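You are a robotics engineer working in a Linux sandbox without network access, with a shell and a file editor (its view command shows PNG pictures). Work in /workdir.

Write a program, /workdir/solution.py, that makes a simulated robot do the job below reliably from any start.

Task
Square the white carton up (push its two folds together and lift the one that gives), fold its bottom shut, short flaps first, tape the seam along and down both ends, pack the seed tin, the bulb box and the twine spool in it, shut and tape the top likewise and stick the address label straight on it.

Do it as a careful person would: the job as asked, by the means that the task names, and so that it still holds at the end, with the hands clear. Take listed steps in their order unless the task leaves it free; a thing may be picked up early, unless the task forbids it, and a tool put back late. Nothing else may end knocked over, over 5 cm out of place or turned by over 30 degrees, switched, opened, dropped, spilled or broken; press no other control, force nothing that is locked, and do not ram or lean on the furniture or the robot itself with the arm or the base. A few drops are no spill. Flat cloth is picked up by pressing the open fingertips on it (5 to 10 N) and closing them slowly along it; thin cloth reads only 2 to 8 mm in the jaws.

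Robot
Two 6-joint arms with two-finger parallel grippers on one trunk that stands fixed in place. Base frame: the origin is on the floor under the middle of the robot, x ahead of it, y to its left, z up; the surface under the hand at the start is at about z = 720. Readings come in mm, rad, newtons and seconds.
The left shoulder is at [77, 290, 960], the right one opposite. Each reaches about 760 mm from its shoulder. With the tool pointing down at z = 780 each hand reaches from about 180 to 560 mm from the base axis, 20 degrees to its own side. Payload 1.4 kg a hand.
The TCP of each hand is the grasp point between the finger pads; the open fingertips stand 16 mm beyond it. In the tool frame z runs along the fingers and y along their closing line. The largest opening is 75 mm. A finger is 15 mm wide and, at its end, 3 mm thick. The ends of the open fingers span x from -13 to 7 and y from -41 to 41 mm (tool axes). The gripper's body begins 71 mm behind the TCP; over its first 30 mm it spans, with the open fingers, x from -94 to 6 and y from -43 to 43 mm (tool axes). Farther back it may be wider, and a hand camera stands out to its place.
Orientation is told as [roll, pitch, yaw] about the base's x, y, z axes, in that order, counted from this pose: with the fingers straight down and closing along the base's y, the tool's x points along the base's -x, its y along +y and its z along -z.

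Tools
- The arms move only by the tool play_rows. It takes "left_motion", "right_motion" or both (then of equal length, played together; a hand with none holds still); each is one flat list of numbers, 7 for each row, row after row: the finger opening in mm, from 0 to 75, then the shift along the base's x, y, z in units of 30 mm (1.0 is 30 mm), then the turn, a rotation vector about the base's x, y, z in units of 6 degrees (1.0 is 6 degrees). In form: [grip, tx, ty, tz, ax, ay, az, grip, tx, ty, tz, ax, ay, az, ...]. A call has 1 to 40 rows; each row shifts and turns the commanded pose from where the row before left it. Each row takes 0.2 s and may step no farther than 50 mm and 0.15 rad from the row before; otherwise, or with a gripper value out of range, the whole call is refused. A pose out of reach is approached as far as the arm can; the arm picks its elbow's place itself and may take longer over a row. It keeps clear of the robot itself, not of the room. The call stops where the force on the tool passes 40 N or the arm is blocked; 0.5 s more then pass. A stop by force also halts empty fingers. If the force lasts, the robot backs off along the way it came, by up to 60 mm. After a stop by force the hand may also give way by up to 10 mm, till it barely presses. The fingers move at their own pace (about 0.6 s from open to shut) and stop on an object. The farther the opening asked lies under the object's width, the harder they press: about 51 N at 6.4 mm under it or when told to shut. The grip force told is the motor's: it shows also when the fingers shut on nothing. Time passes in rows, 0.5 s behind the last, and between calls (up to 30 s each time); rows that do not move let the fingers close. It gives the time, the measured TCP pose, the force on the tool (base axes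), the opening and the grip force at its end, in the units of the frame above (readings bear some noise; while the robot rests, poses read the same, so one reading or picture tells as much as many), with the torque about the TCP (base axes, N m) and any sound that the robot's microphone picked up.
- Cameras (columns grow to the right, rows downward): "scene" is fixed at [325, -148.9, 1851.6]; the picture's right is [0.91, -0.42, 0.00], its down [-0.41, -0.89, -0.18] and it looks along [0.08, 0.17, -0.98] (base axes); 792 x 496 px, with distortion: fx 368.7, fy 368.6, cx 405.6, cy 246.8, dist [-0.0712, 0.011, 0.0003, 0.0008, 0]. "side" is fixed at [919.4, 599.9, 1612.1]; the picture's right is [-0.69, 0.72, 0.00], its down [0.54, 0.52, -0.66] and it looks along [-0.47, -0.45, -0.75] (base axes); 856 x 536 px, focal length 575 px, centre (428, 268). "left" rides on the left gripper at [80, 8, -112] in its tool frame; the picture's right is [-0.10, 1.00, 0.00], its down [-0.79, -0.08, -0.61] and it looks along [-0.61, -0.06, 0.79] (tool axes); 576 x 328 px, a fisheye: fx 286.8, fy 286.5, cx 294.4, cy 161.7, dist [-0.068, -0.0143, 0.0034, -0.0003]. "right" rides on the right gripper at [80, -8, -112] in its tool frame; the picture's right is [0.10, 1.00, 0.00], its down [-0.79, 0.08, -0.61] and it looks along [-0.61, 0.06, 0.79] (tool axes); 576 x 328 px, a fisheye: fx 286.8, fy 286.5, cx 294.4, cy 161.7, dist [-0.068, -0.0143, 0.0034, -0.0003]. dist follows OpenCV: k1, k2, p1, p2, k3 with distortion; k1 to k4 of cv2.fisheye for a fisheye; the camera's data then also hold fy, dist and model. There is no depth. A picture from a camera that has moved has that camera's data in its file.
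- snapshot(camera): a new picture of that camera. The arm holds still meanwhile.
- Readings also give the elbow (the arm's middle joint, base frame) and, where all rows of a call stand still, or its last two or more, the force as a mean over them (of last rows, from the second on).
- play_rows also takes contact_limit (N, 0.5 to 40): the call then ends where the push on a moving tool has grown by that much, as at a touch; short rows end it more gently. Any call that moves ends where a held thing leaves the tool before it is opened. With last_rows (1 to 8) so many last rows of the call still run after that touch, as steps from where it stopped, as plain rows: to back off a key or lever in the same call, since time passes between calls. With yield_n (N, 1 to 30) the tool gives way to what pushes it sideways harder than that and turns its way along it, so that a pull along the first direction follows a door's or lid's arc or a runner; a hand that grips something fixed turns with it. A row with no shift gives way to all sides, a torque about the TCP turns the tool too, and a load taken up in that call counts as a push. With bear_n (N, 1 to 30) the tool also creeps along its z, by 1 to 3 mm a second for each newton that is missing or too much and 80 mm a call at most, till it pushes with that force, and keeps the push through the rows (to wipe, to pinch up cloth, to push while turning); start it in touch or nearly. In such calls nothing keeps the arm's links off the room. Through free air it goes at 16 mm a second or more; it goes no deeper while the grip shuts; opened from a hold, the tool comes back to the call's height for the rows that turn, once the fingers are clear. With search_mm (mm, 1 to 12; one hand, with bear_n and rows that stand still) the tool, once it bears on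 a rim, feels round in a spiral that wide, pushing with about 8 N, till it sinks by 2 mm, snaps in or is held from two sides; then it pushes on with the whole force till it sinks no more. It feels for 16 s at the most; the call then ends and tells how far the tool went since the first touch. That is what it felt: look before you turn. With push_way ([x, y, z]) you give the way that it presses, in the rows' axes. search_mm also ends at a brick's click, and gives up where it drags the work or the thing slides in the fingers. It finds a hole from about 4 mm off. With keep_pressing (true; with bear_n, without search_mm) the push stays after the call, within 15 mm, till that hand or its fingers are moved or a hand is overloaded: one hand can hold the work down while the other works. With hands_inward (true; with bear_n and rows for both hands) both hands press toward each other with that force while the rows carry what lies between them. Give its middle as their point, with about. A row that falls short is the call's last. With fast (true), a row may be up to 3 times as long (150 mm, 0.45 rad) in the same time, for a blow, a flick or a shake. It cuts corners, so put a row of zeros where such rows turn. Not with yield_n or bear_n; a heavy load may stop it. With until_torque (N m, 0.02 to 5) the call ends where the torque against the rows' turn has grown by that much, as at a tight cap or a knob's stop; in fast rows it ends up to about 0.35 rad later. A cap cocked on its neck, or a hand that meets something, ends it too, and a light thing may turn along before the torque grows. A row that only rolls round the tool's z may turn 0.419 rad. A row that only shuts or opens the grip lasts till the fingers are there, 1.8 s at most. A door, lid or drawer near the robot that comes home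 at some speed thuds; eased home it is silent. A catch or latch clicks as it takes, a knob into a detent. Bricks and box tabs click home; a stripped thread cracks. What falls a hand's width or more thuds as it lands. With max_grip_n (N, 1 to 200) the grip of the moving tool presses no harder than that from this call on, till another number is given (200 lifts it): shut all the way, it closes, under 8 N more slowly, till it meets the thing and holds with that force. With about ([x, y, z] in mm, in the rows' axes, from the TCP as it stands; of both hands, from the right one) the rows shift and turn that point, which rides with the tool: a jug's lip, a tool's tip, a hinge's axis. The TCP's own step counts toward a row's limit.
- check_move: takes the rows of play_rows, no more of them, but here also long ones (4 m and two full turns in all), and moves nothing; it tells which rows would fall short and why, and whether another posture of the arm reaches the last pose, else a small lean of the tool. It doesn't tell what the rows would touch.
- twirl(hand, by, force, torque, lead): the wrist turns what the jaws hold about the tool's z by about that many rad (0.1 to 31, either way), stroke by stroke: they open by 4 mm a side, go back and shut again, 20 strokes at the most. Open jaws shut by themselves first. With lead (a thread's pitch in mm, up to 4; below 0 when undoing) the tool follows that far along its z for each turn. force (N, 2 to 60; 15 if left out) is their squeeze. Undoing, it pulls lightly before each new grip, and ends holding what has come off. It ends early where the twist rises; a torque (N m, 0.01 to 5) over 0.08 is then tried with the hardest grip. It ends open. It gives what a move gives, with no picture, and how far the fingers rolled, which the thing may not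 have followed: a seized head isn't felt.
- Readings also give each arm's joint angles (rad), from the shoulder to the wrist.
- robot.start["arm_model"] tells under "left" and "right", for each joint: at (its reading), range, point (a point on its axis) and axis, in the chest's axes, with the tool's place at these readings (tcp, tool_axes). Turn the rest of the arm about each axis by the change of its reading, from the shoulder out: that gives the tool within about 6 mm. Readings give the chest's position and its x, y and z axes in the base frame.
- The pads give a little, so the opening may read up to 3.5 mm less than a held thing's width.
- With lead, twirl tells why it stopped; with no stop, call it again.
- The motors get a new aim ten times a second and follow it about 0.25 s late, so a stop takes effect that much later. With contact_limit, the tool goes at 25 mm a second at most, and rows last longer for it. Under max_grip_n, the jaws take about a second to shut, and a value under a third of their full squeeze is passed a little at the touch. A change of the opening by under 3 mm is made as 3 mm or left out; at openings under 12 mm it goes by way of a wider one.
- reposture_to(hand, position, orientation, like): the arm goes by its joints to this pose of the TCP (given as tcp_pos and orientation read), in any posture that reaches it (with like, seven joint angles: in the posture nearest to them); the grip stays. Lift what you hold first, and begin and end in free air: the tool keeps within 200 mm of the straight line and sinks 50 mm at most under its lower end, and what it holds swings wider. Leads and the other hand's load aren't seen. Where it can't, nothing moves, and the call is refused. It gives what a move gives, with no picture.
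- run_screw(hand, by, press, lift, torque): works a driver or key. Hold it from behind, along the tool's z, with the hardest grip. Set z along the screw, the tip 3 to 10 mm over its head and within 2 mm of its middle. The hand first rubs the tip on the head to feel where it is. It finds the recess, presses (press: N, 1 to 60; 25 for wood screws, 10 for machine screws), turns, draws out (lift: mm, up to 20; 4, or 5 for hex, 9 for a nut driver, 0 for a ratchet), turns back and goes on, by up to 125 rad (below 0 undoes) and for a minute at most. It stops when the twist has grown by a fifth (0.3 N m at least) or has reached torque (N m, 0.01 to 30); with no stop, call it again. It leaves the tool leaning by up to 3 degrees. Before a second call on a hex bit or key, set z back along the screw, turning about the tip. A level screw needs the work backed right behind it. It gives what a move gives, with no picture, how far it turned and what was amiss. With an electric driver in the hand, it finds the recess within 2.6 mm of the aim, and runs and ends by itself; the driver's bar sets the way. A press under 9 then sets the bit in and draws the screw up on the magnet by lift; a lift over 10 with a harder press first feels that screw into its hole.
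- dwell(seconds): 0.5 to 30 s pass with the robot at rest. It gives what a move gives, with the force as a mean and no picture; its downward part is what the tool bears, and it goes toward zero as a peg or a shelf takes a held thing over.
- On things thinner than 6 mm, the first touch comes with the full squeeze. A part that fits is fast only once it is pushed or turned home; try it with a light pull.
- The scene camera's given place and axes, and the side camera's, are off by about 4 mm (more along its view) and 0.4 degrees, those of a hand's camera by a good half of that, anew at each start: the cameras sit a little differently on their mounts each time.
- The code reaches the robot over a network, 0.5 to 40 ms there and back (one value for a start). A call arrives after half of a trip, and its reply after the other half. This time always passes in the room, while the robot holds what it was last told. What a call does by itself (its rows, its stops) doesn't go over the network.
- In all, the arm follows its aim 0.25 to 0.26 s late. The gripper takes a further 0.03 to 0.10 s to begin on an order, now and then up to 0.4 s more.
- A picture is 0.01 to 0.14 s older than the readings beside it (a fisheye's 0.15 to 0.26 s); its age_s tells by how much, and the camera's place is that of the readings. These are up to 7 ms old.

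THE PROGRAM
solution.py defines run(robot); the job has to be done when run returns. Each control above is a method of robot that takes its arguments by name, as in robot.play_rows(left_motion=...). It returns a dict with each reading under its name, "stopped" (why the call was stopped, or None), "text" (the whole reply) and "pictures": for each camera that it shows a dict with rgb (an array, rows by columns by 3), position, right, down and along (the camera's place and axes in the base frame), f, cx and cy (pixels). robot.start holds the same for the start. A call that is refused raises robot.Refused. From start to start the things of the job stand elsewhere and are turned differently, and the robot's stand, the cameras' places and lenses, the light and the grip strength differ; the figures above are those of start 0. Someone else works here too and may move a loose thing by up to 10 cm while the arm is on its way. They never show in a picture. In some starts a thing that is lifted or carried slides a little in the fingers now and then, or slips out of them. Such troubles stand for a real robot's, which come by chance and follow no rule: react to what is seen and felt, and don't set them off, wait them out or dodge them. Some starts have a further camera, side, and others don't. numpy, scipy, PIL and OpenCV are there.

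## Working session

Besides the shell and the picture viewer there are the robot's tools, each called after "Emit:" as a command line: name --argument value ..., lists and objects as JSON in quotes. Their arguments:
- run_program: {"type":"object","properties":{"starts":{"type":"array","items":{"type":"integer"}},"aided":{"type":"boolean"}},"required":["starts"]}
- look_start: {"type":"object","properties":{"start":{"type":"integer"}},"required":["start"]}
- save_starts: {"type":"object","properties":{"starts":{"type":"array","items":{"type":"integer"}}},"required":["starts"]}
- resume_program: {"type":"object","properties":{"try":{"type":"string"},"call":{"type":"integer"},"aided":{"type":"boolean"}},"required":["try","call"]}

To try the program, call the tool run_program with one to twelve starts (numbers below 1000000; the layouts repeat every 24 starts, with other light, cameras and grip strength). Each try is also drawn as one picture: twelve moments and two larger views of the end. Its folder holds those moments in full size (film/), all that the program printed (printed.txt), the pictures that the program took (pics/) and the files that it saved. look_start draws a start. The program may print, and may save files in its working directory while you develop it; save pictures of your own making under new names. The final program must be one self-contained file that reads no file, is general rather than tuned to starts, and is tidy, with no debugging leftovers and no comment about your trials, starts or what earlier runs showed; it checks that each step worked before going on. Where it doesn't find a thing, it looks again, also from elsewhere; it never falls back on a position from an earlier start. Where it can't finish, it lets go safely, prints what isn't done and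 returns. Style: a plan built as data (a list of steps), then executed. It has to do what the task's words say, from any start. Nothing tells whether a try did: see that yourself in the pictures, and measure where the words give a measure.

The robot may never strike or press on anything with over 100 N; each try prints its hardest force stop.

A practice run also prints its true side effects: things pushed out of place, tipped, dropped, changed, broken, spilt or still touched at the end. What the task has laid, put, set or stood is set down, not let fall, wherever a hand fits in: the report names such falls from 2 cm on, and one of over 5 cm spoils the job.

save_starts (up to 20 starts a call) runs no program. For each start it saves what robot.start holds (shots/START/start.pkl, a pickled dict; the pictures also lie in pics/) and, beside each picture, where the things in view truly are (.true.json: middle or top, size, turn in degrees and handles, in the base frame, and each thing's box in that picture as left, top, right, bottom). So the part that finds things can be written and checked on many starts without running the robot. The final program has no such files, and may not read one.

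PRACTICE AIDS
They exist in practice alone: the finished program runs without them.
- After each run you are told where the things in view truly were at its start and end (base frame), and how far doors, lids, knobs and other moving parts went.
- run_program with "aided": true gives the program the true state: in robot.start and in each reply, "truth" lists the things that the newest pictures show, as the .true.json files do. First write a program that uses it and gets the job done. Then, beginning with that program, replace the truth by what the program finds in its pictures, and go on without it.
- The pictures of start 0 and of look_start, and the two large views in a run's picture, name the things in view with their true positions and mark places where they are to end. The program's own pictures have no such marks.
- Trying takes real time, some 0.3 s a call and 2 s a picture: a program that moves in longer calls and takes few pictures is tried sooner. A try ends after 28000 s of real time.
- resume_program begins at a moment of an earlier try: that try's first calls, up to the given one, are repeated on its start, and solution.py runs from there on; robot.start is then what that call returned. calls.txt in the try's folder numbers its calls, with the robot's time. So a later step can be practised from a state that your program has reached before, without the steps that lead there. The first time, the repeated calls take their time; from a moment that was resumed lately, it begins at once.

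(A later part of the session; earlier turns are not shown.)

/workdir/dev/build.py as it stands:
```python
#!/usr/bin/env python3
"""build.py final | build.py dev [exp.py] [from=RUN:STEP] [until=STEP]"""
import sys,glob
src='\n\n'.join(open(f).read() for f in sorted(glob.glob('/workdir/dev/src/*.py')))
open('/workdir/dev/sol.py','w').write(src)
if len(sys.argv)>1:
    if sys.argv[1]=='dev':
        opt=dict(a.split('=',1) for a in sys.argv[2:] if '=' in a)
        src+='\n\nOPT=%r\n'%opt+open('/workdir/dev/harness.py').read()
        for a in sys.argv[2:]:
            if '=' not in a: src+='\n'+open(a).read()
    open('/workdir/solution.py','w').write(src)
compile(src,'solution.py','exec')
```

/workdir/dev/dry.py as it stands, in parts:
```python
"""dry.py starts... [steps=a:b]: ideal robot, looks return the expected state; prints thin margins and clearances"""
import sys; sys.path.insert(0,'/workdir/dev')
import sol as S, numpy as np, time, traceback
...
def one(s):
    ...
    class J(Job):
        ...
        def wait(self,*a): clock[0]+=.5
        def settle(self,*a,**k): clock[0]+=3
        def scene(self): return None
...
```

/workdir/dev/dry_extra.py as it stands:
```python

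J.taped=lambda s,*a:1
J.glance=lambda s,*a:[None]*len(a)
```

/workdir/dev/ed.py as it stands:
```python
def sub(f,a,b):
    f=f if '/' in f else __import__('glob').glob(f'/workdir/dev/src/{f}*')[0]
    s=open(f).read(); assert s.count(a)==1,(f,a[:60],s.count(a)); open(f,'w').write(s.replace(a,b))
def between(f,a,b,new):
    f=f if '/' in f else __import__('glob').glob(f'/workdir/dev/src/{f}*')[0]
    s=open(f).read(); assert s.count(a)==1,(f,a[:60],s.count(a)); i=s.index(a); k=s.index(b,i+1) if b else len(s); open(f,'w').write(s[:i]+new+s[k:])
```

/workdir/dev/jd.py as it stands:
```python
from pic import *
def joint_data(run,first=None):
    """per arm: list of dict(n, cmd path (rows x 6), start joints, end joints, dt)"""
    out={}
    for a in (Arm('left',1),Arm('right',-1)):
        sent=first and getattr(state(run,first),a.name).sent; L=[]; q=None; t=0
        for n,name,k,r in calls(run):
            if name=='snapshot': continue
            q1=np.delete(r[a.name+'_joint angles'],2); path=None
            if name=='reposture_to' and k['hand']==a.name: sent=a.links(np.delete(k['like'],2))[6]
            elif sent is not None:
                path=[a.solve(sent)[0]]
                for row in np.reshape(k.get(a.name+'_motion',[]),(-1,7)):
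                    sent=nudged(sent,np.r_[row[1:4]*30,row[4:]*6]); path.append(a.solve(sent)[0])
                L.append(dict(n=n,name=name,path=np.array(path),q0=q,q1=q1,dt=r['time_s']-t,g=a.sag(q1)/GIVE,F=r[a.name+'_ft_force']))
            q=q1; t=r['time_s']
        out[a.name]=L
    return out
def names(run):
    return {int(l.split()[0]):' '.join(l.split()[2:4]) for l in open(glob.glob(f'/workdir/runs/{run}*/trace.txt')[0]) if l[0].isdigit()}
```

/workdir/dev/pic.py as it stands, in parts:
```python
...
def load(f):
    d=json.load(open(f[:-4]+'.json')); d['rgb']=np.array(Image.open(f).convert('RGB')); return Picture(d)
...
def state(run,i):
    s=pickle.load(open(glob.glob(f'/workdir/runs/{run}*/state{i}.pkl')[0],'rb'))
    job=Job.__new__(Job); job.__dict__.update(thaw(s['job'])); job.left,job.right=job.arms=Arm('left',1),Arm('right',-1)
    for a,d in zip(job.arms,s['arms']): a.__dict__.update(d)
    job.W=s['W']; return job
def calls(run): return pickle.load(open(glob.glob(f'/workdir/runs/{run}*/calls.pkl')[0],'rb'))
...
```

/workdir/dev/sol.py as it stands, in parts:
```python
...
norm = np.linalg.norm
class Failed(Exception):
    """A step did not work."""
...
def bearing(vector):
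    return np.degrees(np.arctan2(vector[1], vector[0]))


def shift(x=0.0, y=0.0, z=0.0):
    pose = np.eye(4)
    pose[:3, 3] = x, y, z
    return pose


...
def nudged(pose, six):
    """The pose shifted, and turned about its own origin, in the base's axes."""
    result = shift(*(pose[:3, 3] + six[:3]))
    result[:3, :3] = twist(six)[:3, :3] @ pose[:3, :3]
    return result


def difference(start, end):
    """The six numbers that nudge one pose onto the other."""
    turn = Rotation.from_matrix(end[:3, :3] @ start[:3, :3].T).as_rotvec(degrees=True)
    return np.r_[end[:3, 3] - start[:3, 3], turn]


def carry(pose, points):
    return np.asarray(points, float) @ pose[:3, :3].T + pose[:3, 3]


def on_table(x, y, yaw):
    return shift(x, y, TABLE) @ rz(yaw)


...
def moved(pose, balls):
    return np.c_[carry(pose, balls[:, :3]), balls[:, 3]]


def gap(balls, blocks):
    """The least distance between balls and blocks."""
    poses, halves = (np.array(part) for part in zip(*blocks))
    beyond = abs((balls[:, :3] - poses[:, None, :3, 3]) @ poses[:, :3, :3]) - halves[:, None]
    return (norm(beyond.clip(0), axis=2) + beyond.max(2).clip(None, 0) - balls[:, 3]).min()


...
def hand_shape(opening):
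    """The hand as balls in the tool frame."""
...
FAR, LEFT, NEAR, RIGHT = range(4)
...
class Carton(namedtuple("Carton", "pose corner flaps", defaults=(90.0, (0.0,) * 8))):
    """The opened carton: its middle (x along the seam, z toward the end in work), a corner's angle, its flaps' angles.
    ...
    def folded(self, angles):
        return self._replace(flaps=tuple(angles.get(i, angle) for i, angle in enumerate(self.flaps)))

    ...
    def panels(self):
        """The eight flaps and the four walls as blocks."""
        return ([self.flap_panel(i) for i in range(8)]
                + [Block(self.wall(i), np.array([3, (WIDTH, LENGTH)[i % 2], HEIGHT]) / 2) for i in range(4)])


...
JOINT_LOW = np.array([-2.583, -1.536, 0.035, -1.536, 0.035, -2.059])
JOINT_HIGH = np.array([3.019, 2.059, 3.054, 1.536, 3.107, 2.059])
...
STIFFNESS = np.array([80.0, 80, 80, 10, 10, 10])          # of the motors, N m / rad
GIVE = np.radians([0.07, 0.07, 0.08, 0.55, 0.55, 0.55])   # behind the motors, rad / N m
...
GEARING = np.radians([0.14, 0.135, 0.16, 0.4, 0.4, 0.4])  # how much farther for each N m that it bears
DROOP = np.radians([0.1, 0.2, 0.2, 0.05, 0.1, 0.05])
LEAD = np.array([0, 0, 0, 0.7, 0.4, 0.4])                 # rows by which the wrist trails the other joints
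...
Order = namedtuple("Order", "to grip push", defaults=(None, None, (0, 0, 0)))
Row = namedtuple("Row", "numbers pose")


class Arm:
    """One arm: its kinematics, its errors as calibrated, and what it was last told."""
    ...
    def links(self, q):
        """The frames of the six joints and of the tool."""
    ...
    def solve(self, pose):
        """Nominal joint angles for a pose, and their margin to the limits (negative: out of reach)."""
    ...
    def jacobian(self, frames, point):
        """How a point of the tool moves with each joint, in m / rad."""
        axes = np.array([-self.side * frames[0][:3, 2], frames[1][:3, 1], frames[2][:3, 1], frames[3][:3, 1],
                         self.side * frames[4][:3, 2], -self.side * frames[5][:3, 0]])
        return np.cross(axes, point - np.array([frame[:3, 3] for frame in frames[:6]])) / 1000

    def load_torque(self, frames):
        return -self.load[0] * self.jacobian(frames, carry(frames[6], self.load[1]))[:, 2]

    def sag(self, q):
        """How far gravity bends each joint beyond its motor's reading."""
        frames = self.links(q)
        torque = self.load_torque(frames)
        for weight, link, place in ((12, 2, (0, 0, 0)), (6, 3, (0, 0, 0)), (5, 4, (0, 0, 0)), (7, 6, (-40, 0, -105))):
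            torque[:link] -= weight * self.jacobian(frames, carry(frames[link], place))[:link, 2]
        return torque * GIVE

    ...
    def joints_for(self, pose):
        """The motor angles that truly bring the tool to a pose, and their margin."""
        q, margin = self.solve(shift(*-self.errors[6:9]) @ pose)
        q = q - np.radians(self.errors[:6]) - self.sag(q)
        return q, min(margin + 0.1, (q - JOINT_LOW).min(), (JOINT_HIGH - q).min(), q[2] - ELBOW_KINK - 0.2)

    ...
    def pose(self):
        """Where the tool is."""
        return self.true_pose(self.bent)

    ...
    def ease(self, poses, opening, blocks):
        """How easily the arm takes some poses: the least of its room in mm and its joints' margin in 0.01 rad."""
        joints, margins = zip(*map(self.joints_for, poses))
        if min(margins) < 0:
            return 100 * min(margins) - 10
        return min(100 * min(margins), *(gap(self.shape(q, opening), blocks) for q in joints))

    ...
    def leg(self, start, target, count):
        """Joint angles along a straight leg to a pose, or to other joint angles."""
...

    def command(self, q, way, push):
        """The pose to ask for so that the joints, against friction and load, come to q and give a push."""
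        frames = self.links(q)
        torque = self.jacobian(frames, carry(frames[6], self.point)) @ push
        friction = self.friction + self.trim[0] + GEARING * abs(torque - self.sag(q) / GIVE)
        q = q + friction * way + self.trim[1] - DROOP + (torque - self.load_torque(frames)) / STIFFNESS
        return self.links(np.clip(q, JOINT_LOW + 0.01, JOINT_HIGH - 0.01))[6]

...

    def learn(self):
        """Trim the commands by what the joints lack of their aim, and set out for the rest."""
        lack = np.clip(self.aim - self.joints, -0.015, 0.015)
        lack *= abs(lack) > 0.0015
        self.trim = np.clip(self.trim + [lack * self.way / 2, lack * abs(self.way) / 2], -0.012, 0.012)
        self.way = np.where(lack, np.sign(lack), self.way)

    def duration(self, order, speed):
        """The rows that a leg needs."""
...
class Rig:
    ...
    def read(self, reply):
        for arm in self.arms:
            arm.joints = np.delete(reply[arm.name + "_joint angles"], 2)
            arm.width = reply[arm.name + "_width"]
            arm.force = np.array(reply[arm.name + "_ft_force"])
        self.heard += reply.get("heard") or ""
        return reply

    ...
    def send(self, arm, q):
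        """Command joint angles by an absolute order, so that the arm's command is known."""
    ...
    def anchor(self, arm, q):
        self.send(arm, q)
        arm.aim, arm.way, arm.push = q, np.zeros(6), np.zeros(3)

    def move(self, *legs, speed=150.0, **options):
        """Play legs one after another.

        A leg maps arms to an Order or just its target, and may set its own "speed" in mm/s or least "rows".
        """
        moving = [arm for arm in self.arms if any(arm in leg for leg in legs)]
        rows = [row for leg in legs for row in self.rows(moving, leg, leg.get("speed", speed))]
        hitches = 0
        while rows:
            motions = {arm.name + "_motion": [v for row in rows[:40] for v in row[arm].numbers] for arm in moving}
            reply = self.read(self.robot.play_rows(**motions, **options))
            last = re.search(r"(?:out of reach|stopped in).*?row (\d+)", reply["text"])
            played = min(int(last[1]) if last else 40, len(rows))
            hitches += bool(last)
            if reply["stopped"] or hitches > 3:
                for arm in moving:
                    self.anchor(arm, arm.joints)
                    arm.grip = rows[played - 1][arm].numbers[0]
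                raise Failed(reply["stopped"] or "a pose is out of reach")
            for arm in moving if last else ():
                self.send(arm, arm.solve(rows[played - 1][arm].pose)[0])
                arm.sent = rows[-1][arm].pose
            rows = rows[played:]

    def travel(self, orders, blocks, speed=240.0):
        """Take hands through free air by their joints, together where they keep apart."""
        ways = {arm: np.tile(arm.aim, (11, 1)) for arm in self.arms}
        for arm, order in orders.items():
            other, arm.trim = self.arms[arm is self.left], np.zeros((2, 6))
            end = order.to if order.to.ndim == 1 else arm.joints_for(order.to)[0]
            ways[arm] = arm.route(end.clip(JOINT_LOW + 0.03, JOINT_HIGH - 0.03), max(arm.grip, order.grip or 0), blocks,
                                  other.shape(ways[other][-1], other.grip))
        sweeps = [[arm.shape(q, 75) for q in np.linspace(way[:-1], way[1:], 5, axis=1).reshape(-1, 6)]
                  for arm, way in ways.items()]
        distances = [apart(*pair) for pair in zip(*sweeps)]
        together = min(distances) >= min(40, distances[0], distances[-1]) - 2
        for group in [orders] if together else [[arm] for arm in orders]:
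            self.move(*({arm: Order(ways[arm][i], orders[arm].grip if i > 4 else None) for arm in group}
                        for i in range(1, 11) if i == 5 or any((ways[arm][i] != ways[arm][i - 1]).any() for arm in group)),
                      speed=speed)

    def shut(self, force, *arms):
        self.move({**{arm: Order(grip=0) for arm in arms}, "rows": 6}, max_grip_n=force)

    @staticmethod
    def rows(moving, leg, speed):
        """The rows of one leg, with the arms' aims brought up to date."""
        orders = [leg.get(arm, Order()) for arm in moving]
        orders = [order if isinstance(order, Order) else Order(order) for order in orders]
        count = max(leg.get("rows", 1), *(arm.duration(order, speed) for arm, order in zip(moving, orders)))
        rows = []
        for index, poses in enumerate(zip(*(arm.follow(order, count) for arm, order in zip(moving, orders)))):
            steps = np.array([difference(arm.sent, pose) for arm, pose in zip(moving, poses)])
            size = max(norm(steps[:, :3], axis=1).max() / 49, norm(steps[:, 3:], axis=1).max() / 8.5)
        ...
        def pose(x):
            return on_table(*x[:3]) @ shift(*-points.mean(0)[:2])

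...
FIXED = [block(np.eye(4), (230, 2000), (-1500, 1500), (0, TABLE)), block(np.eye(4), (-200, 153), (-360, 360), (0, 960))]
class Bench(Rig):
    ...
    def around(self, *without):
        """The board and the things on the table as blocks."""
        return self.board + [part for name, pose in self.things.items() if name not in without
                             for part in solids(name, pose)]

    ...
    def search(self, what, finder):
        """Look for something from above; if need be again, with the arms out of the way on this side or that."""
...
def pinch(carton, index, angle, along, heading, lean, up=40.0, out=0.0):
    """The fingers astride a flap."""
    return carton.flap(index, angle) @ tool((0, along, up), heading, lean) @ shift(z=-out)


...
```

```bash
cd /workdir && cat > dev/b2.py <<'E'
from jd import *
import re
D=joint_data('082_start0',10); C={c[0]:c for c in calls('082_start0')}
for name,ns in (('left',(329,330,331,335,336,366,367)),('right',(314,327))):
  a=Arm(name,1 if name=='left' else -1)
  for d in D[name]:
    if d['n'] in ns:
        P0,P1=a.links(d['q0'])[6],a.links(d['q1'])[6]
        print(d['n'],'dt',round(d['dt'],2),'rows',len(d['path'])-1,'moved',difference(P0,P1),'q0',np.degrees(d['q0']),'dq',np.degrees(d['q1']-d['q0']),C[d['n']][3].get('stopped'))
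        for p in d['path'][-9:] if d['n']!=331 and d['n']!=367 else d['path'][:9]: print('     ',difference(P0,a.links(p)[6]),np.degrees(p-d['q0']))
E
cd dev && python3 b2.py | ../dev/sq; grep -n "^33[0-7]\|^36[67]" ../runs/082_start0/calls.txt | cut -c1-200
```

```text
329 dt 6.8 rows 16 moved [-259.4 -228 -0.5 6.5 -8.5 -1.5] q0 [-1.1 37 59.4 -6.3 37.4 32.8] dq [43.5 -41 52.3 -11.4 42 -10.6] None
 [-136.2 -115.9 113.5 9.5 -18.5 1.4] [19.1 -28.7 17 6.6 19.9 -17.6]
 [-160.2 -127.4 122.9 9.9 -20.6 0.5] [21.8 -32.3 19.5 6.8 21.5 -19.2]
 [-160.3 -128.3 135.4 7.9 -22.6 0.9] [21.8 -32.3 19.5 3.5 21.5 -17.8]
 [-170.8 -145.4 136.6 4.6 -23.3 2.8] [25.4 -34.3 24.9 -3 26.7 -15.6]
 [-186.5 -163.3 126 2.7 -22.1 2.8] [29 -36.4 30.2 -6.8 30.3 -13.9]
 [-203.7 -179.6 114.9 0.7 -20.9 2.7] [32.6 -38.4 35.5 -10.6 34 -12.3]
 [-222.3 -193.9 103.1 -1.3 -19.5 2.6] [36.2 -40.4 40.9 -14.4 37.6 -10.7]
 [-242.2 -206.2 90.8 -3.3 -18 2.5] [39.8 -42.4 46.2 -18.1 41.3 -9.1]
 [-265.7 -219.1 66.2 -3 -15.2 0.7] [43.5 -44.3 51.5 -19.2 43.4 -8.1]
330 dt 3.3 rows 14 moved [6.5 5.6 -107.7 3.5 -5.6 1.4] q0 [42.4 -4 111.7 -17.7 79.4 22.2] dq [0 7 19.2 -26.9 1.4 -6.5] None
 [-1.5 -5.9 -35 -7 -11.5 2.4] [2.3 4.4 16.3 -33.4 4.4 -3.4]
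 [-3.4 -8.4 -68.6 -4.3 -9.4 2.1] [2.8 6.5 19 -34.7 4.6 -3.8]
 [-4.6 -9.8 -66.7 -4.2 -9.6 0.6] [2.4 6.5 18.5 -34.3 2.8 -3.8]
 [2.6 -5.3 -64.7 -3.6 -10.6 1.7] [1.6 6.6 18 -34 2.9 -4.9]
 [10.4 -0.5 -59.9 -3.2 -12 3] [0.8 6.6 17.3 -34 3.3 -6.1]
 [18.2 4.4 -54.6 -2.9 -13.4 4.3] [0 6.7 16.6 -34 3.7 -7.3]
 [26 9.5 -48.8 -2.6 -14.8 5.7] [-0.8 6.8 15.9 -34.1 4 -8.5]
 [32.8 15.5 -48.1 -1.8 -15.8 6.9] [-1.6 6.8 15.7 -34.1 4.4 -9.8]
 [39.8 22 -47.5 -1 -16.8 8.4] [-2.4 6.9 15.6 -34.2 5 -10.9]
331 dt 2.5 rows 7 moved [-3.6 0.1 25.3 2.5 3.2 -0.5] q0 [42.4 3 130.9 -44.6 80.8 15.7] dq [0.1 -4 -6.4 14.4 -0.4 0.3] stopped in row 7 (left hand): the arm was blocked; the commanded pose is now the m
 [33.3 16.4 60.2 -4.6 -11.4 6.4] [-2.4 -0.1 -3.6 -7.3 3.6 -4.5]
 [27.3 21.4 74 -5 -11.8 6.5] [-2.4 -2.9 -3.6 -5 3.6 -4.5]
 [26.5 21.7 75.8 -4 -10.8 6.3] [-2.4 -3.8 -4.6 -1.7 3.5 -4.5]
 [25.9 22.3 83.8 -4.1 -10.8 6.4] [-2.4 -4.7 -5.7 0.2 3.6 -4.5]
 [25.3 22.9 91.7 -4.1 -10.8 6.4] [-2.4 -5.4 -6.8 2 3.6 -4.4]
 [24.7 23.5 99.6 -4.1 -10.8 6.4] [-2.4 -6.2 -8 3.9 3.6 -4.4]
 [24.1 24.1 107.4 -4.1 -10.8 6.5] [-2.4 -6.8 -9.2 5.7 3.7 -4.4]
 [23.5 25.1 120.7 -5.1 -11.7 6.6] [-2.4 -7.4 -10.4 6.2 3.7 -4.4]
335 dt 1.5 rows 4 moved [-2.8 -0.9 -3.7 0.5 0.6 -0.3] q0 [42.6 -1 124.7 -27.3 80.3 15.9] dq [0.3 0 0.1 0.7 -0.1 0] None
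 [3.6 -1.6 13.2 -2.1 -2.2 0.2] [-0.1 0 -0.2 -2.9 0.1 0.1]
 [2.6 -2.9 47.9 -6.6 -6.1 -0.2] [-0.2 -1.6 -1 -6.5 -0.4 0.7]
 [-1.1 -2.1 34.5 -4.8 -4.4 -0.8] [-0.1 -1.7 -0.2 -4.8 -0.9 0.6]
 [-2.9 -2.4 29.7 -4.1 -3.6 -1.2] [0 -1.7 -0.1 -3.7 -1.2 0.5]
 [-3.4 -3 26.5 -3.6 -3.3 -1.3] [0.1 -1.5 -0.1 -3.4 -1.2 0.4]
336 dt 2.4 rows 7 moved [-0.7 3.4 59.6 1.8 1.5 0] q0 [42.9 -1 124.8 -26.6 80.2 15.9] dq [-0.3 -3.2 -13.1 18.6 -0.2 -0.3] stopped in row 7 (left hand): the arm was blocked; the commanded pose is now th
 [-0.7 -2.1 30.2 -4.2 -3.9 -0.9] [-0.2 -1.5 -0.2 -4.1 -1.2 0.4]
 [0.7 -3.3 65.4 -7 -7.1 -1] [-0.2 -2.9 -3.1 -4.1 -1.2 0.3]
 [-1.4 -1.6 68.4 -5.6 -5.6 -1] [-0.2 -3.7 -5 0.8 -1.2 0.3]
 [-2.3 -0.7 80.6 -5.6 -5.6 -1] [-0.2 -4.5 -7.1 3.6 -1.2 0.3]
 [-3.2 0.3 92.7 -5.7 -5.6 -1] [-0.2 -5.1 -9.2 6.3 -1.2 0.3]
 [-4.2 1.2 104.7 -5.7 -5.6 -1] [-0.2 -5.6 -11.5 9 -1.2 0.3]
 [-5.1 2.2 116.6 -5.7 -5.7 -0.9] [-0.2 -6 -13.8 11.7 -1.1 0.3]
 [-5.1 2.5 136.8 -7.1 -7.2 -0.9] [-0.2 -6.3 -16.3 12.4 -1.1 0.3]
366 dt 12.9 rows 40 moved [-158.5 -660.3 338.7 69.9 -106.6 -114.2] q0 [-37 57.1 56.3 59.8 84.4 104.7] dq [83.5 -61 56.5 -80.3 -5.6 -80.2] None
 [-99.6 -558.7 487.3 41.7 -105.4 -83] [64.5 -63.8 37.1 -66.8 -12.6 -41.8]
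 [-106.6 -579.6 467.1 46.8 -106.8 -87.7] [68 -63.5 40.4 -70.3 -11.4 -48.5]
 [-115.6 -599.6 446.9 52.2 -108.3 -92.1] [71.4 -63.1 43.8 -73.8 -10.2 -55.2]
 [-126.3 -618.6 426.8 57.7 -109.7 -96.4] [74.8 -62.8 47.1 -77.3 -9 -61.9]
 [-138.7 -636.2 407 63.6 -111.2 -100.4] [78.3 -62.4 50.5 -80.8 -7.8 -68.6]
 [-152.7 -652.4 387.6 69.7 -112.7 -104.2] [81.7 -62.1 53.9 -84.3 -6.6 -75.4]
 [-171.6 -668.3 358.7 70.8 -112.8 -109.7] [85.1 -61.7 57.2 -85.3 -5.9 -79.4]
 [-168 -667.2 384.1 72.9 -114.9 -106.3] [84.7 -61.7 54.2 -85.3 -5.9 -79.4]
 [-151.5 -661.8 394.9 76.8 -114 -102.1] [83.5 -60.6 53.3 -88 -4.2 -79.8]
367 dt 1.8 rows 4 moved [31 27.2 -10.1 4.2 1.4 5.5] q0 [46.5 -3.9 112.8 -20.5 78.8 24.5] dq [-4.2 0.2 -2 6.1 1.3 -2] stopped in row 4 (left hand): the arm was blocked; the commanded pose is now the me
 [7 -1.5 56.2 -7.9 -6.8 1.4] [0 0.4 -3.2 -7.7 1.4 0.4]
 [20.8 2.9 57.4 -8.1 -7.2 3.4] [-1.3 1.5 -4.2 -8.1 2.1 0.2]
 [12 11.7 65.9 -7.6 -6.7 3.4] [-1.3 -1.3 -4.2 -4.7 2.1 0.2]
 [19.1 24.1 65.9 -6 -6.7 5] [-2.9 -2.4 -4.5 -2 2.1 -0.8]
 [25.2 36.8 75.5 -6.3 -7.9 6.7] [-4.4 -3.5 -4.8 -1.5 2.1 -1.2]
314 dt 3.8 rows 14 moved [0.1 6.1 -64.4 0.6 0 0.7] q0 [34.8 -0.1 121.6 1.8 88.2 -5.6] dq [0.4 7.2 8.8 -16.4 -0.6 0.3] None
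 [-11.1 -1.2 -53.6 -3 3.5 1.4] [0.7 4.5 5.2 -5 -0.3 -0.8]
 [-16 -4.5 -66.1 -4 5 1.4] [0.7 5.3 6.1 -5 -0.3 -0.8]
 [-24.4 -10.7 -81.4 -5.8 7.6 1.4] [0.7 6.1 7.1 -3.6 -0.3 -0.7]
 [-29.1 -13.8 -93 -6.7 8.9 1.4] [0.7 7 8.1 -4 -0.3 -0.7]
 [-37.9 -20.2 -107.3 -8.4 11.3 1.4] [0.7 8 9 -2.9 -0.3 -0.7]
 [-43 -23.7 -118.7 -9.2 12.6 1.4] [0.7 9 10 -3.4 -0.3 -0.6]
 [-52.4 -30.4 -132.3 -10.9 15 1.3] [0.7 10 11 -2.4 -0.3 -0.6]
 [-59.1 -35 -144.3 -11.9 16.5 1.3] [0.7 11.1 12.1 -2.8 -0.3 -0.6]
 [-70.3 -43.1 -158.7 -13.7 19.2 1.3] [0.7 12.3 13.2 -1.9 -0.3 -0.6]
327 dt 2.4 rows 9 moved [-4.8 -0.8 -39.6 -0.8 1.5 0.2] q0 [10.2 29.9 97.3 16.3 21.8 -56.6] dq [0.1 3.7 3 -4.1 0.4 -1.1] None
 [-1 1.5 -18.9 -1.4 0 0.1] [0.5 1.6 0.9 -1 1.4 -1.4]
 [-1.3 1.4 -38.9 -1.4 0 0.1] [0.5 3.6 2.8 -4.9 1.4 -1.4]
 [-0.1 1.9 -42.2 -1.2 -0.5 0.2] [0.5 4.1 3.2 -6.3 1.2 -1.4]
 [-0.1 1.8 -46.4 -1.2 -0.5 0.2] [0.5 4.5 3.5 -7.1 1.3 -1.4]
 [-0.1 1.8 -50.7 -1.3 -0.5 0.2] [0.5 5 3.9 -7.9 1.3 -1.4]
 [-1.6 1.5 -55.8 -1.4 0 0.2] [0.5 5.5 4.2 -8.1 1.3 -1.4]
 [-13.8 -9.2 -78.1 -6.3 5.8 -2.2] [0.5 5.9 4.8 -2.7 5.8 -1.2]
 [-26.9 -21.6 -107.5 -11.7 11 -4.3] [0.5 7.5 5.8 0.7 10.7 -1.1]
 [-44.9 -35.8 -137.9 -17.5 16.5 -6] [0.5 9.4 7 4 15.5 -1]
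330:330 780.2 s play_rows
331:331 782.7 s play_rows
332:332 783.4 s reposture_to
333:333 783.4 s snapshot
334:334 783.5 s snapshot
335:335 784.9 s play_rows
336:336 787.3 s play_rows
337:337 788.0 s reposture_to
366:366 858.0 s play_rows
367:367 859.8 s play_rows
```

```bash
cd /workdir && cat dev/ed.py
cat > /tmp/e.py <<'E'
import sys; sys.path.insert(0,'/workdir/dev')
from ed import *
sub('20','''Row = namedtuple("Row", "numbers pose")
''','''# One moment of a leg: the joint angles, the way in which each joint goes, the push, the finger opening.
Stage = namedtuple("Stage", "q way push grip")
''')
between('20','    def command(self, q, way, push):','    def learn(self):','''    def command(self, stage):
        """The pose to ask for so that the joints, against friction and load, come to their angles and give a push."""
        frames = self.links(stage.q)
        torque = self.jacobian(frames, carry(frames[6], self.point)) @ stage.push
        friction = self.friction + self.trim[0] + GEARING * abs(torque - self.sag(stage.q) / GIVE)
        q = stage.q + friction * stage.way + self.trim[1] - DROOP + (torque - self.load_torque(frames)) / STIFFNESS
        return self.links(np.clip(q, JOINT_LOW + 0.01, JOINT_HIGH - 0.01))[6]

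    def slackened(self, stage):
        """The stage with friction bearing part of the load, where the command is far enough off to seem blocked."""
        frames = self.links(stage.q)
        if self.load[0] < 2 or norm((self.command(stage) - frames[6])[:3, 3]) < 42:
            return stage
        return stage._replace(way=0.4 * np.sign(self.load_torque(frames).round(2)))

    def follow(self, order, count):
        """The stages of one leg; the first only takes up the friction."""
        path = np.array([self.aim] + self.leg(self.aim, self.aim if order.to is None else order.to, count))
        pushes = np.linspace(self.push, self.push if order.to is None else order.push, count + 1)
        steps = np.diff(path, axis=0)
        self.aim, self.push = path[-1], pushes[-1]
        self.grip = self.grip if order.grip is None else float(order.grip)
        stages = []
        for q, came, goes, push in zip(path, [steps[0], *steps], [0, *steps[1:], 0], pushes):
            self.way = np.clip(self.way + came / np.radians(0.15), -1, 1)
            stages.append(Stage(q + LEAD * goes, self.way, push, self.grip))
        return stages

''')
between('20','        moving = [arm for arm in self.arms if any(arm in leg for leg in legs)]','    def travel(self','''        moving = [arm for arm in self.arms if any(arm in leg for leg in legs)]
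        stages = [stage for leg in legs for stage in self.stages(moving, leg, leg.get("speed", speed), leg is legs[0])]
        hitches = 0
        while stages:
            rows, numbers = self.call_rows(moving, stages)
            motions = {arm.name + "_motion": rows[:, i].ravel().tolist() for i, arm in enumerate(moving)}
            reply = self.read(self.robot.play_rows(**motions, **options))
            last = re.search(r"(?:out of reach|stopped in).*?row (\\d+)", reply["text"])
            reached = numbers[int(last[1]) - 1 if last else -1]
            hitches += bool(last)
            if reply["stopped"] or hitches > 3:
                for arm, stage in zip(moving, stages[reached]):
                    arm.grip = stage.grip
                for arm in self.arms:
                    self.anchor(arm, arm.joints)
                raise Failed(reply["stopped"] or "a pose is out of reach")
            for arm, stage in zip(moving, stages[reached]) if last else ():
                self.send(arm, arm.solve(arm.command(stage))[0])
            stages = stages[reached + 1:]

    @staticmethod
    def stages(moving, leg, speed, from_rest):
        """The stages of one leg for all moving arms, whose aims are brought up to date."""
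        orders = [leg.get(arm, Order()) for arm in moving]
        orders = [order if isinstance(order, Order) else Order(order) for order in orders]
        count = max(leg.get("rows", 1), *(arm.duration(order, speed) for arm, order in zip(moving, orders)))
        ways = np.array([arm.way for arm in moving])
        stages = list(zip(*(arm.follow(order, count) for arm, order in zip(moving, orders))))
        turning = abs(ways - [stage.way for stage in stages[0]]).max() > 1
        return stages if from_rest or turning else stages[1:]

    @staticmethod
    def call_rows(moving, stages):
        """The rows of one call, for as many stages as fit in, and the number of the stage that each row belongs to."""
        rows, numbers = [], []

        def add(stage):
            steps = np.array([difference(arm.sent, arm.command(own)) for arm, own in zip(moving, stage)])
            parts = int(max(norm(steps[:, :3], axis=1).max() / 49, norm(steps[:, 3:], axis=1).max() / 8.5)) + 1
            rows.extend([np.c_[[own.grip for own in stage], steps / parts / [30, 30, 30, 6, 6, 6]]] * parts)
            numbers.extend([number] * parts)
            for arm, step in zip(moving, steps):
                arm.sent = nudged(arm.sent, step)
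        for number, stage in enumerate(stages):
            add(stage)
            if len(rows) >= 32:
                break
        slack = [arm.slackened(own) for arm, own in zip(moving, stage)]
        if any(a is not b for a, b in zip(slack, stage)):
            for ending in (stage, stage, slack):
                add(ending)
        return np.array(rows), numbers

''')
between('20','    @staticmethod\n    def rows(moving, leg, speed):','    def settle(self','')
E
python3 /tmp/e.py && python3 dev/build.py && cat dev/dry.py
```

```text
def sub(f,a,b):
    f=f if '/' in f else __import__('glob').glob(f'/workdir/dev/src/{f}*')[0]
    s=open(f).read(); assert s.count(a)==1,(f,a[:60],s.count(a)); open(f,'w').write(s.replace(a,b))
def between(f,a,b,new):
    f=f if '/' in f else __import__('glob').glob(f'/workdir/dev/src/{f}*')[0]
    s=open(f).read(); assert s.count(a)==1,(f,a[:60],s.count(a)); i=s.index(a); k=s.index(b,i+1) if b else len(s); open(f,'w').write(s[:i]+new+s[k:])
"""dry.py starts... [steps=a:b]: ideal robot, looks return the expected state; prints thin margins and clearances"""
import sys; sys.path.insert(0,'/workdir/dev')
import sol as S, numpy as np, time, traceback
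from sol import *
from lay import layout
import pickle, collections
opt=dict(a.split('=') for a in sys.argv[1:] if '=' in a); lo,hi=map(int,opt.get('steps','0:99').split(':'))
def one(s):
    L=layout(s); d=pickle.load(open(f'/workdir/shots/{s}/start.pkl','rb')); notes=collections.OrderedDict(); clock=[0]
    if L['gun'][0,3]>1500: L['gun']=on_table(600,300,5)
    class Rb: start=d
    class J(Job):
        def move(self,*legs,speed=150.,**o):
            moving=[a for a in self.arms if any(a in l for l in legs)]; clock[0]+=.5
            f=sys._getframe(1)
            while f.f_code.co_name in('travel','go','shut','park'): f=f.f_back
            for l in legs:
                q0={a:a.aim for a in self.arms}; clock[0]+=.2*len(self.rows(moving,l,l.get('speed',speed)))
                for a in self.arms: a.joints=a.aim; a.width=a.grip or self.w
                if not lo<=self.k<hi: continue
                def note(what,v): k=(self.k,f.f_code.co_name,f.f_lineno,what); notes[k]=min(notes.get(k,99),v)
                for u in (.33,.67,1):
                    sh={a:a.shape(q0[a]+(a.aim-q0[a])*u,a.grip) for a in self.arms}
                    if (g:=apart(*sh.values()))<8: note('apart',round(g))
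                    for a in moving:
                        for n,b in [('board',self.board),('body',FIXED[1:])]+[(n,solids(n,p)) for n,p in self.things.items()]:
                            if (g:=gap(sh[a],b))<6 and not(n==f.f_locals.get('name')): note(a.name[0]+':'+n,round(g))
                        if (g:=gap(sh[a][:50],FIXED[:1]))<8: note(a.name[0]+':table',round(g))
                for a in moving:
                    if (m:=a.joints_for(a.goal)[1])<.03: note(a.name[0]+':m'+str(np.argmin(np.r_[np.minimum(a.aim-JOINT_LOW,JOINT_HIGH-a.aim),m+1e-3])+1),round(float(m),2))
        def wait(self,*a): clock[0]+=.5
        def settle(self,*a,**k): clock[0]+=3
        def scene(self): return None
        def glance(self,*a): return [None]
        def see_lying(self): return self.flat,self.carton.corner if self.carton else 0
        def see_flat(self): return self.flat
        def see_carton(self,**e): self.carton=self.carton._replace(**e); return self.carton
        def glimpse(self,f): self.carton=self.carton.folded(f)
        def see(self,n): return self.things[n]
        def close_on(self,arm,name,grasp,width,force): self.w=width; Job.close_on(self,arm,name,grasp,width,force); self.w=width
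        def check_flaps(self,*a): pass
        def slide(self,a,b,*r):
            Job.slide(self,a,b,*r)
            if not self.carton:
                rim=np.c_[FLAT_POINTS,np.zeros(len(FLAT_POINTS))]; g=min(gap(moved(between(a,b,u),rim),self.around()) for u in np.linspace(.1,1,10))
                self.flat=b; notes[(self.k,'slide',len(notes),'gap')]=round(g)
        def shift_thing(self,arm,name,k): Job.shift_thing(self,arm,name,k); notes[(self.k,'shifted',0,name)]=self.things[name][:2,3].round().tolist()
    exec(open('/workdir/dev/dry_extra.py').read(),globals(),dict(J=J))
    j=J(Rb); j.flat=L['flat']; j.w=3; S.find_thing=lambda p,n:j.things[n]
    for a in j.arms: a.aim=a.joints=PARKED; a.sent=a.links(PARKED)[6]
    j.things={TIN:L['tin'],BULBS:L['bulb'],SPOOL:L['spool'],GUN:L['gun']@shift(141,-50),LABEL:L['label']@rz(90),FEEDER:L['label']@rz(90)@shift(26)}
    j.board=find_board(Picture(d['pictures']['scene']),j.flat); t=time.time()
    for j.k,(what,step,*args) in list(enumerate(PLAN))[2:hi]:
        try: step(j,*args)
        except Failed as e: notes[(j.k,'FAILED',traceback.extract_tb(e.__traceback__)[1].lineno,what)]=str(e); break
    print('start',s,f'{clock[0]:.0f}s cpu {time.time()-t:.0f}s goal y',j.flipping is not None and [round(p[1,3]) for p in (j.flat_goal,j.folding,j.flipping,j.packing)],'|',*[f'{k[0]}.{k[1]}:{k[2]} {k[3]} {v};' for k,v in notes.items() if k[0]>=lo or k[1]=='FAILED'],flush=True)
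if __name__=='__main__':
    from multiprocessing import Pool
    ss=[int(a) for a in sys.argv[1:] if '=' not in a] or range(24)
    Pool(2).map(one,ss,1)
```

```bash
cd /workdir && sed -i "s/self.rows(moving,l,l.get('speed',speed))/self.stages(moving,l,l.get('speed',speed),False)/" dev/dry.py && dev/lg 082 10 13 && dev/tr 082 234 299 | cut -c1-110 && cat > dev/b3.py <<'E'
from pic import *
j=state('082_start0',11); c=j.carton; print(c.pose[:3,3],bearing(c.pose[:,0]),c.flaps)
a=j.right
for left in (0,-25):
  cc=c.folded({FAR:88,NEAR:88,LEFT:left}); P=cc.panels()
  print('left flap',left)
  for along,up in ((-70,42),(-85,42),(-92,35)):
    for lean in (85,78,70,62,54,46):
        H=lambda ang,out=0:pinch(cc,RIGHT,ang,along,90,lean,up,out)
        m=[round(100*a.joints_for(h)[1]) for h in (H(0,70),H(0,45),H(0),H(40),H(80),H(38,70),H(38,45))]
        g=[[round(gap(moved(H(ang),hand_shape(3)),[P[i]])) for i in (LEFT,NEAR,10)] for ang in (60,70,80)]
        print(along,up,lean,m,g,round(a.ease([H(0,45),H(0),H(40),H(80),H(38,45)],24,FIXED+j.around())))
E
cd dev && python3 b3.py
```

```text
[220] == 10
[221] [489 15] 47.4 c 86 [19 -1 23 1] [72] | [493 25 891] y-133.0
[233] [482 13] 48.9 c 88 [56 -5 69 3] [65] | [482 24 891] y-131.0
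[234] == 11
[249] [479 9] 50.4 c 88 [86 -5 86 4] [37] | bw=92 [478 21 891] y-130.0 lb=93 lw=88 rb=94 rw=88
[257] [484 11] 45.4 c 89 [80 -13 74 31] [58] | [486 18 891] y-135.0
[258] == 12
[265] TROUBLE a flap jams ['fold_long_flaps:1602', 'roll_flap:1509']
[271] [486 13] 43.5 c 91 [81 -2 71 22] [59] | [486 18 891] y-137.0
[279] [492 9] 39.5 c 90 [79 -4 73 35] [58] | [495 16 891] y-141.0
[287] [496 16] 41.0 c 89 [79 33 71 27] [57] | [496 17 891] y-139.0
[298] [497 16] 41.0 c 89 [80 46 71 45] [53] | [497 17 891] y-139.0
[299] == 13
236 tuck_short_flaps 16 l [523 68 969] lag[-1 1 0] w75 r [433 -40 955] lag[-1 4 -1] w0
237 tuck_short_flaps 17 r [438 -34 892] lag[0 3 -1] w0
238 tuck_short_flaps 18 l [502 57 904] lag[3 -7 5] w75
240 tuck_short_flaps 19 l [500 53 905] lag[4 -3 4] w75
242 tuck_short_flaps 19 l [501 50 907] lag[3 -1 2] w75
244 tuck_short_flaps 19 l [501 50 907] lag[3 -1 2] w75
246 tuck_short_flaps 19 l [501 50 907] lag[3 0 2] w75
247 tuck_short_flaps 20 l [501 50 891] lag[1 -2 1] w75
248 tuck_short_flaps 22 r [362 -114 942] lag[2 -2 -1] w0
250 roll_flap 8 r [451 -125 986] lag[4 -2 1] w40
251 roll_flap 9 r [489 -93 937] lag[1 3 1] w40
252 roll_flap 10 r [492 -91 941] lag[-2 1 -2] w3
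253 roll_flap 13 r [465 -67 928] lag[1 -2 -7] w3
254 roll_flap 17 l [456 40 998] lag[-4 -1 -5] w75 r [463 -50 938] lag[-2 -14 -34] w3
255 roll_flap 18 r [418 -94 971] lag[-2 1 -3] w22
256 tuck_short_flaps 28 l [223 529 983] lag[0 0 2] w75 r [235 -529 996] lag[0 1 -2] w22
261 roll_flap 8 r [311 -36 974] lag[-3 2 0] w40
262 roll_flap 9 r [371 21 945] lag[1 1 -2] w40
263 roll_flap 10 r [371 22 947] lag[1 -1 -4] w2
264 roll_flap 13 r [426 -16 963] lag[-23 7 -32] w3
265 roll_flap 15 r [314 -32 979] lag[-6 -1 -6] w40
268 recover 8 r [315 -32 981] lag[-1 -1 -2] w60
269 recover 9 r [278 -68 1015] lag[-4 1 -4] w60
270 recover 13 r [234 -530 996] lag[1 1 -1] w60
272 roll_flap 8 r [422 -107 968] lag[4 1 5] w40
273 roll_flap 9 r [477 -78 935] lag[1 0 1] w40
274 roll_flap 10 r [479 -75 938] lag[-1 -3 -3] w3
275 roll_flap 13 r [465 -62 920] lag[-1 -1 -3] w2
276 roll_flap 17 r [462 -51 928] lag[-2 -8 -24] w3
277 roll_flap 18 r [415 -93 963] lag[-2 2 -1] w22
278 fold_long_flaps 4 r [235 -530 994] lag[-1 2 1] w22
280 roll_flap 8 r [316 -29 975] lag[2 1 0] w40
281 roll_flap 9 r [384 25 946] lag[1 0 -1] w40
282 roll_flap 10 r [385 26 948] lag[0 -1 -4] w3
283 roll_flap 13 r [409 -4 934] lag[0 0 -4] w3
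284 roll_flap 17 r [415 -13 916] lag[1 0 -3] w3
285 roll_flap 18 r [352 -68 962] lag[-1 1 -2] w22
286 fold_long_flaps 7 r [240 -533 998] lag[-5 4 -4] w22
289 press_flaps 18 l [470 80 1002] lag[-2 -1 -1] w0 r [541 -33 1000] lag[1 2 0] w0
290 press_flaps 19 l [478 71 950] lag[0 -3 0] w0 r [533 -23 950] lag[-2 4 0] w0
291 press_flaps 22 l [487 60 940] lag[1 -3 1] w0 r [523 -11 939] lag[-1 2 2] w0
292 press_flaps 22 l [492 53 929] lag[0 -2 2] w0 r [515 -4 928] lag[2 1 4] w0
293 press_flaps 22 l [494 49 920] lag[0 -1 -1] w0 r [513 -3 919] lag[2 2 1] w0
294 press_flaps 22 l [495 49 909] lag[0 -1 -2] w0 r [516 -3 909] lag[0 2 -1] w0
295 press_flaps 22 l [493 50 897] lag[1 -1 -1] w0 r [517 -5 900] lag[-2 4 -3] w0
296 press_flaps 27 l [484 63 1009] lag[-5 3 -9] w0 r [536 -18 1009] lag[-5 0 -10] w0
297 press_flaps 29 l [225 531 985] lag[-2 -2 -1] w0 r [233 -529 994] lag[2 0 1] w0
[481.6  13.2 846. ] 48.90000000000001 (56.0, -5.0, 69.0, 3.0, 0.0, 0.0, 0.0, 0.0)
left flap 0
-70 42 85 [35, 37, 38, 16, -28, 11, 12] [[42, 14, 12], [40, 6, 4], [40, -1, -3]] -38
-70 42 78 [45, 51, 63, 38, -22, 20, 29] [[28, 15, 14], [27, 8, 6], [27, 0, -3]] -32
-70 42 70 [61, 65, 75, 50, -14, 30, 37] [[13, 16, 16], [11, 9, 7], [11, 0, -2]] -24
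-70 42 62 [79, 82, 89, 60, -3, 43, 49] [[-4, 16, 19], [-4, 9, 9], [-4, -5, -8]] -13
-70 42 54 [99, 100, 105, 71, 9, 59, 63] [[-16, 16, 15], [-12, 2, 0], [-14, -13, -14]] 9
-70 42 46 [106, 113, 122, 85, 23, 77, 79] [[-15, 14, 11], [-15, -3, -5], [-16, -14, -16]] 23
-85 42 85 [31, 37, 37, 13, -34, 10, 11] [[56, 15, 14], [54, 8, 7], [54, 1, 1]] -44
-85 42 78 [41, 47, 58, 37, -28, 15, 23] [[43, 16, 15], [41, 9, 8], [41, 2, 1]] -38
-85 42 70 [57, 61, 70, 45, -19, 25, 32] [[27, 16, 16], [26, 9, 9], [26, 2, 1]] -29
-85 42 62 [75, 77, 84, 54, -8, 38, 44] [[11, 16, 17], [11, 10, 10], [11, 2, 1]] -18
-85 42 54 [95, 95, 99, 65, 4, 54, 58] [[-5, 17, 18], [-5, 10, 11], [-5, -2, -5]] 4
-85 42 46 [105, 113, 116, 79, 19, 72, 74] [[-15, 17, 19], [-15, 5, 2], [-16, -12, -14]] 19
-92 35 85 [28, 32, 33, 9, -36, 5, 6] [[65, 12, 10], [63, 6, 4], [63, 0, -2]] -46
-92 35 78 [38, 44, 55, 33, -31, 13, 21] [[51, 12, 10], [50, 7, 5], [50, 1, -1]] -41
-92 35 70 [54, 58, 67, 42, -22, 22, 29] [[35, 13, 11], [34, 7, 5], [34, 1, -1]] -32
-92 35 62 [72, 74, 80, 51, -11, 35, 40] [[19, 13, 12], [18, 8, 6], [18, 1, -1]] -21
-92 35 54 [91, 91, 95, 62, 1, 50, 54] [[3, 13, 13], [2, 8, 6], [2, 0, -2]] 1
-92 35 46 [107, 110, 112, 75, 16, 68, 70] [[-12, 14, 14], [-14, 8, 7], [-14, -8, -11]] 16
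left flap -25
-70 42 85 [35, 37, 38, 16, -28, 11, 12] [[49, 14, 12], [42, 6, 4], [40, -1, -3]] -38
-70 42 78 [45, 51, 63, 38, -22, 20, 29] [[37, 15, 14], [29, 8, 6], [27, 0, -3]] -32
-70 42 70 [61, 65, 75, 50, -14, 30, 37] [[23, 16, 16], [14, 9, 7], [12, 0, -2]] -24
-70 42 62 [79, 82, 89, 60, -3, 43, 49] [[12, 16, 19], [-2, 9, 9], [-4, -5, -8]] -13
-70 42 54 [99, 100, 105, 71, 9, 59, 63] [[3, 16, 15], [-11, 2, 0], [-8, -13, -14]] 9
-70 42 46 [106, 113, 122, 85, 23, 77, 79] [[-2, 14, 11], [-13, -3, -5], [-13, -14, -16]] 23
-85 42 85 [31, 37, 37, 13, -34, 10, 11] [[62, 15, 14], [56, 8, 7], [55, 1, 1]] -44
-85 42 78 [41, 47, 58, 37, -28, 15, 23] [[49, 16, 15], [43, 9, 8], [41, 2, 1]] -38
-85 42 70 [57, 61, 70, 45, -19, 25, 32] [[35, 16, 16], [28, 9, 9], [26, 2, 1]] -29
-85 42 62 [75, 77, 84, 54, -8, 38, 44] [[20, 16, 17], [12, 10, 10], [11, 2, 1]] -18
-85 42 54 [95, 95, 99, 65, 4, 54, 58] [[9, 17, 18], [-4, 10, 11], [-3, -2, -5]] 4
-85 42 46 [105, 113, 116, 79, 19, 72, 74] [[0, 17, 19], [-13, 5, 2], [-10, -12, -14]] 19
-92 35 85 [28, 32, 33, 9, -36, 5, 6] [[70, 12, 10], [64, 6, 4], [63, 0, -2]] -46
-92 35 78 [38, 44, 55, 33, -31, 13, 21] [[57, 12, 10], [51, 7, 5], [50, 1, -1]] -41
-92 35 70 [54, 58, 67, 42, -22, 22, 29] [[43, 13, 11], [36, 7, 5], [34, 1, -1]] -32
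-92 35 62 [72, 74, 80, 51, -11, 35, 40] [[28, 13, 12], [20, 8, 6], [18, 1, -1]] -21
-92 35 54 [91, 91, 95, 62, 1, 50, 54] [[16, 13, 13], [4, 8, 6], [2, 0, -2]] 1
-92 35 46 [107, 110, 112, 75, 16, 68, 70] [[7, 14, 14], [-8, 8, 7], [-12, -8, -11]] 16
```

```bash
cd /workdir && cat > dev/b3.py <<'E'
from pic import *
j=state('082_start0',11); c=j.carton
a=j.right; print(a.errors[:6]); a.errors*=0
for (x,y,h) in ((485,20,50),(485,20,44),(485,20,38),(485,20,32),(510,20,44),(485,60,44),(485,-20,44),(460,150,62)):
  cc=Carton(shift(z=126)@on_table(x,y,h)).folded({FAR:88,NEAR:88,LEFT:0}); P=cc.panels()
  print('carton',x,y,h)
  for along,up in ((-88,40),):
    for lean in (70,62):
        H=lambda ang,out=0:pinch(cc,RIGHT,ang,along,90,lean,up,out)
        m=[round(100*a.joints_for(h)[1]) for h in (H(0,70),H(0),H(40),H(70),H(80),H(38,70))]
        print('  ',along,up,lean,m,np.degrees(a.joints_for(H(80))[0]))
print(np.degrees(JOINT_LOW),np.degrees(JOINT_HIGH))
E
cd dev && python3 b3.py
```

```text
[-0.9 -0.2  0.4  1.1 -4.4  1.8]
carton 485 20 50
   -88 40 70 [66, 79, 52, 11, -9, 32] [ 38.7  34.7 150.8 -93.4  98.4 -80.1]
   -88 40 62 [84, 93, 61, 25, 0, 44] [ 43.2  33.6 148.  -87.9 110.8 -79.4]
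carton 485 20 44
   -88 40 70 [55, 70, 50, 13, -7, 30] [ 44.   34.8 149.8 -92.3 109.7 -79.4]
   -88 40 62 [73, 84, 61, 29, 4, 44] [ 47.9  34.  146.  -85.8 121.4 -78.3]
carton 485 20 38
   -88 40 70 [47, 63, 50, 16, -4, 30] [ 48.9  35.1 147.6 -90.1 120.6 -78.6]
   -88 40 62 [65, 77, 62, 35, 9, 47] [ 52.   34.6 142.9 -82.6 131.5 -77. ]
carton 485 20 32
   -88 40 70 [41, 58, 53, 22, 2, 34] [ 53.3  35.7 144.3 -86.9 130.9 -77.7]
   -88 40 62 [60, 72, 66, 43, 17, 52] [ 55.6  35.5 138.9 -78.3 141.  -75.4]
carton 510 20 44
   -88 40 70 [64, 80, 59, 17, -2, 37] [ 40.7  35.8 145.4 -89.  106.4 -79.6]
   -88 40 62 [82, 94, 69, 32, 9, 51] [ 44.5  35.2 141.8 -83.1 118.1 -78.7]
carton 485 60 44
   -88 40 70 [58, 76, 60, 21, 2, 38] [ 49.3  36.4 142.8 -86.8 115.  -79. ]
   -88 40 62 [76, 90, 71, 37, 14, 54] [ 52.5  36.1 138.4 -80.2 126.1 -77.8]
carton 485 -20 44
   -88 40 70 [55, 67, 42, 6, -17, 23] [ 37.6  34.  155.9 -97.7 103.3 -79.8]
   -88 40 62 [73, 81, 52, 21, -6, 37] [ 42.2  32.5 152.7 -91.3 115.8 -78.9]
carton 460 150 62
   -88 40 70 [90, 100, 76, 29, 12, 58] [ 49.3  39.3 133.7 -81.   97.  -80.2]
   -88 40 62 [98, 106, 91, 41, 20, 70] [ 53.   39.1 130.7 -76.4 108.6 -79.6]
[-148.  -88.    2.  -88.    2. -118.] [173. 118. 175.  88. 178. 118.]
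```

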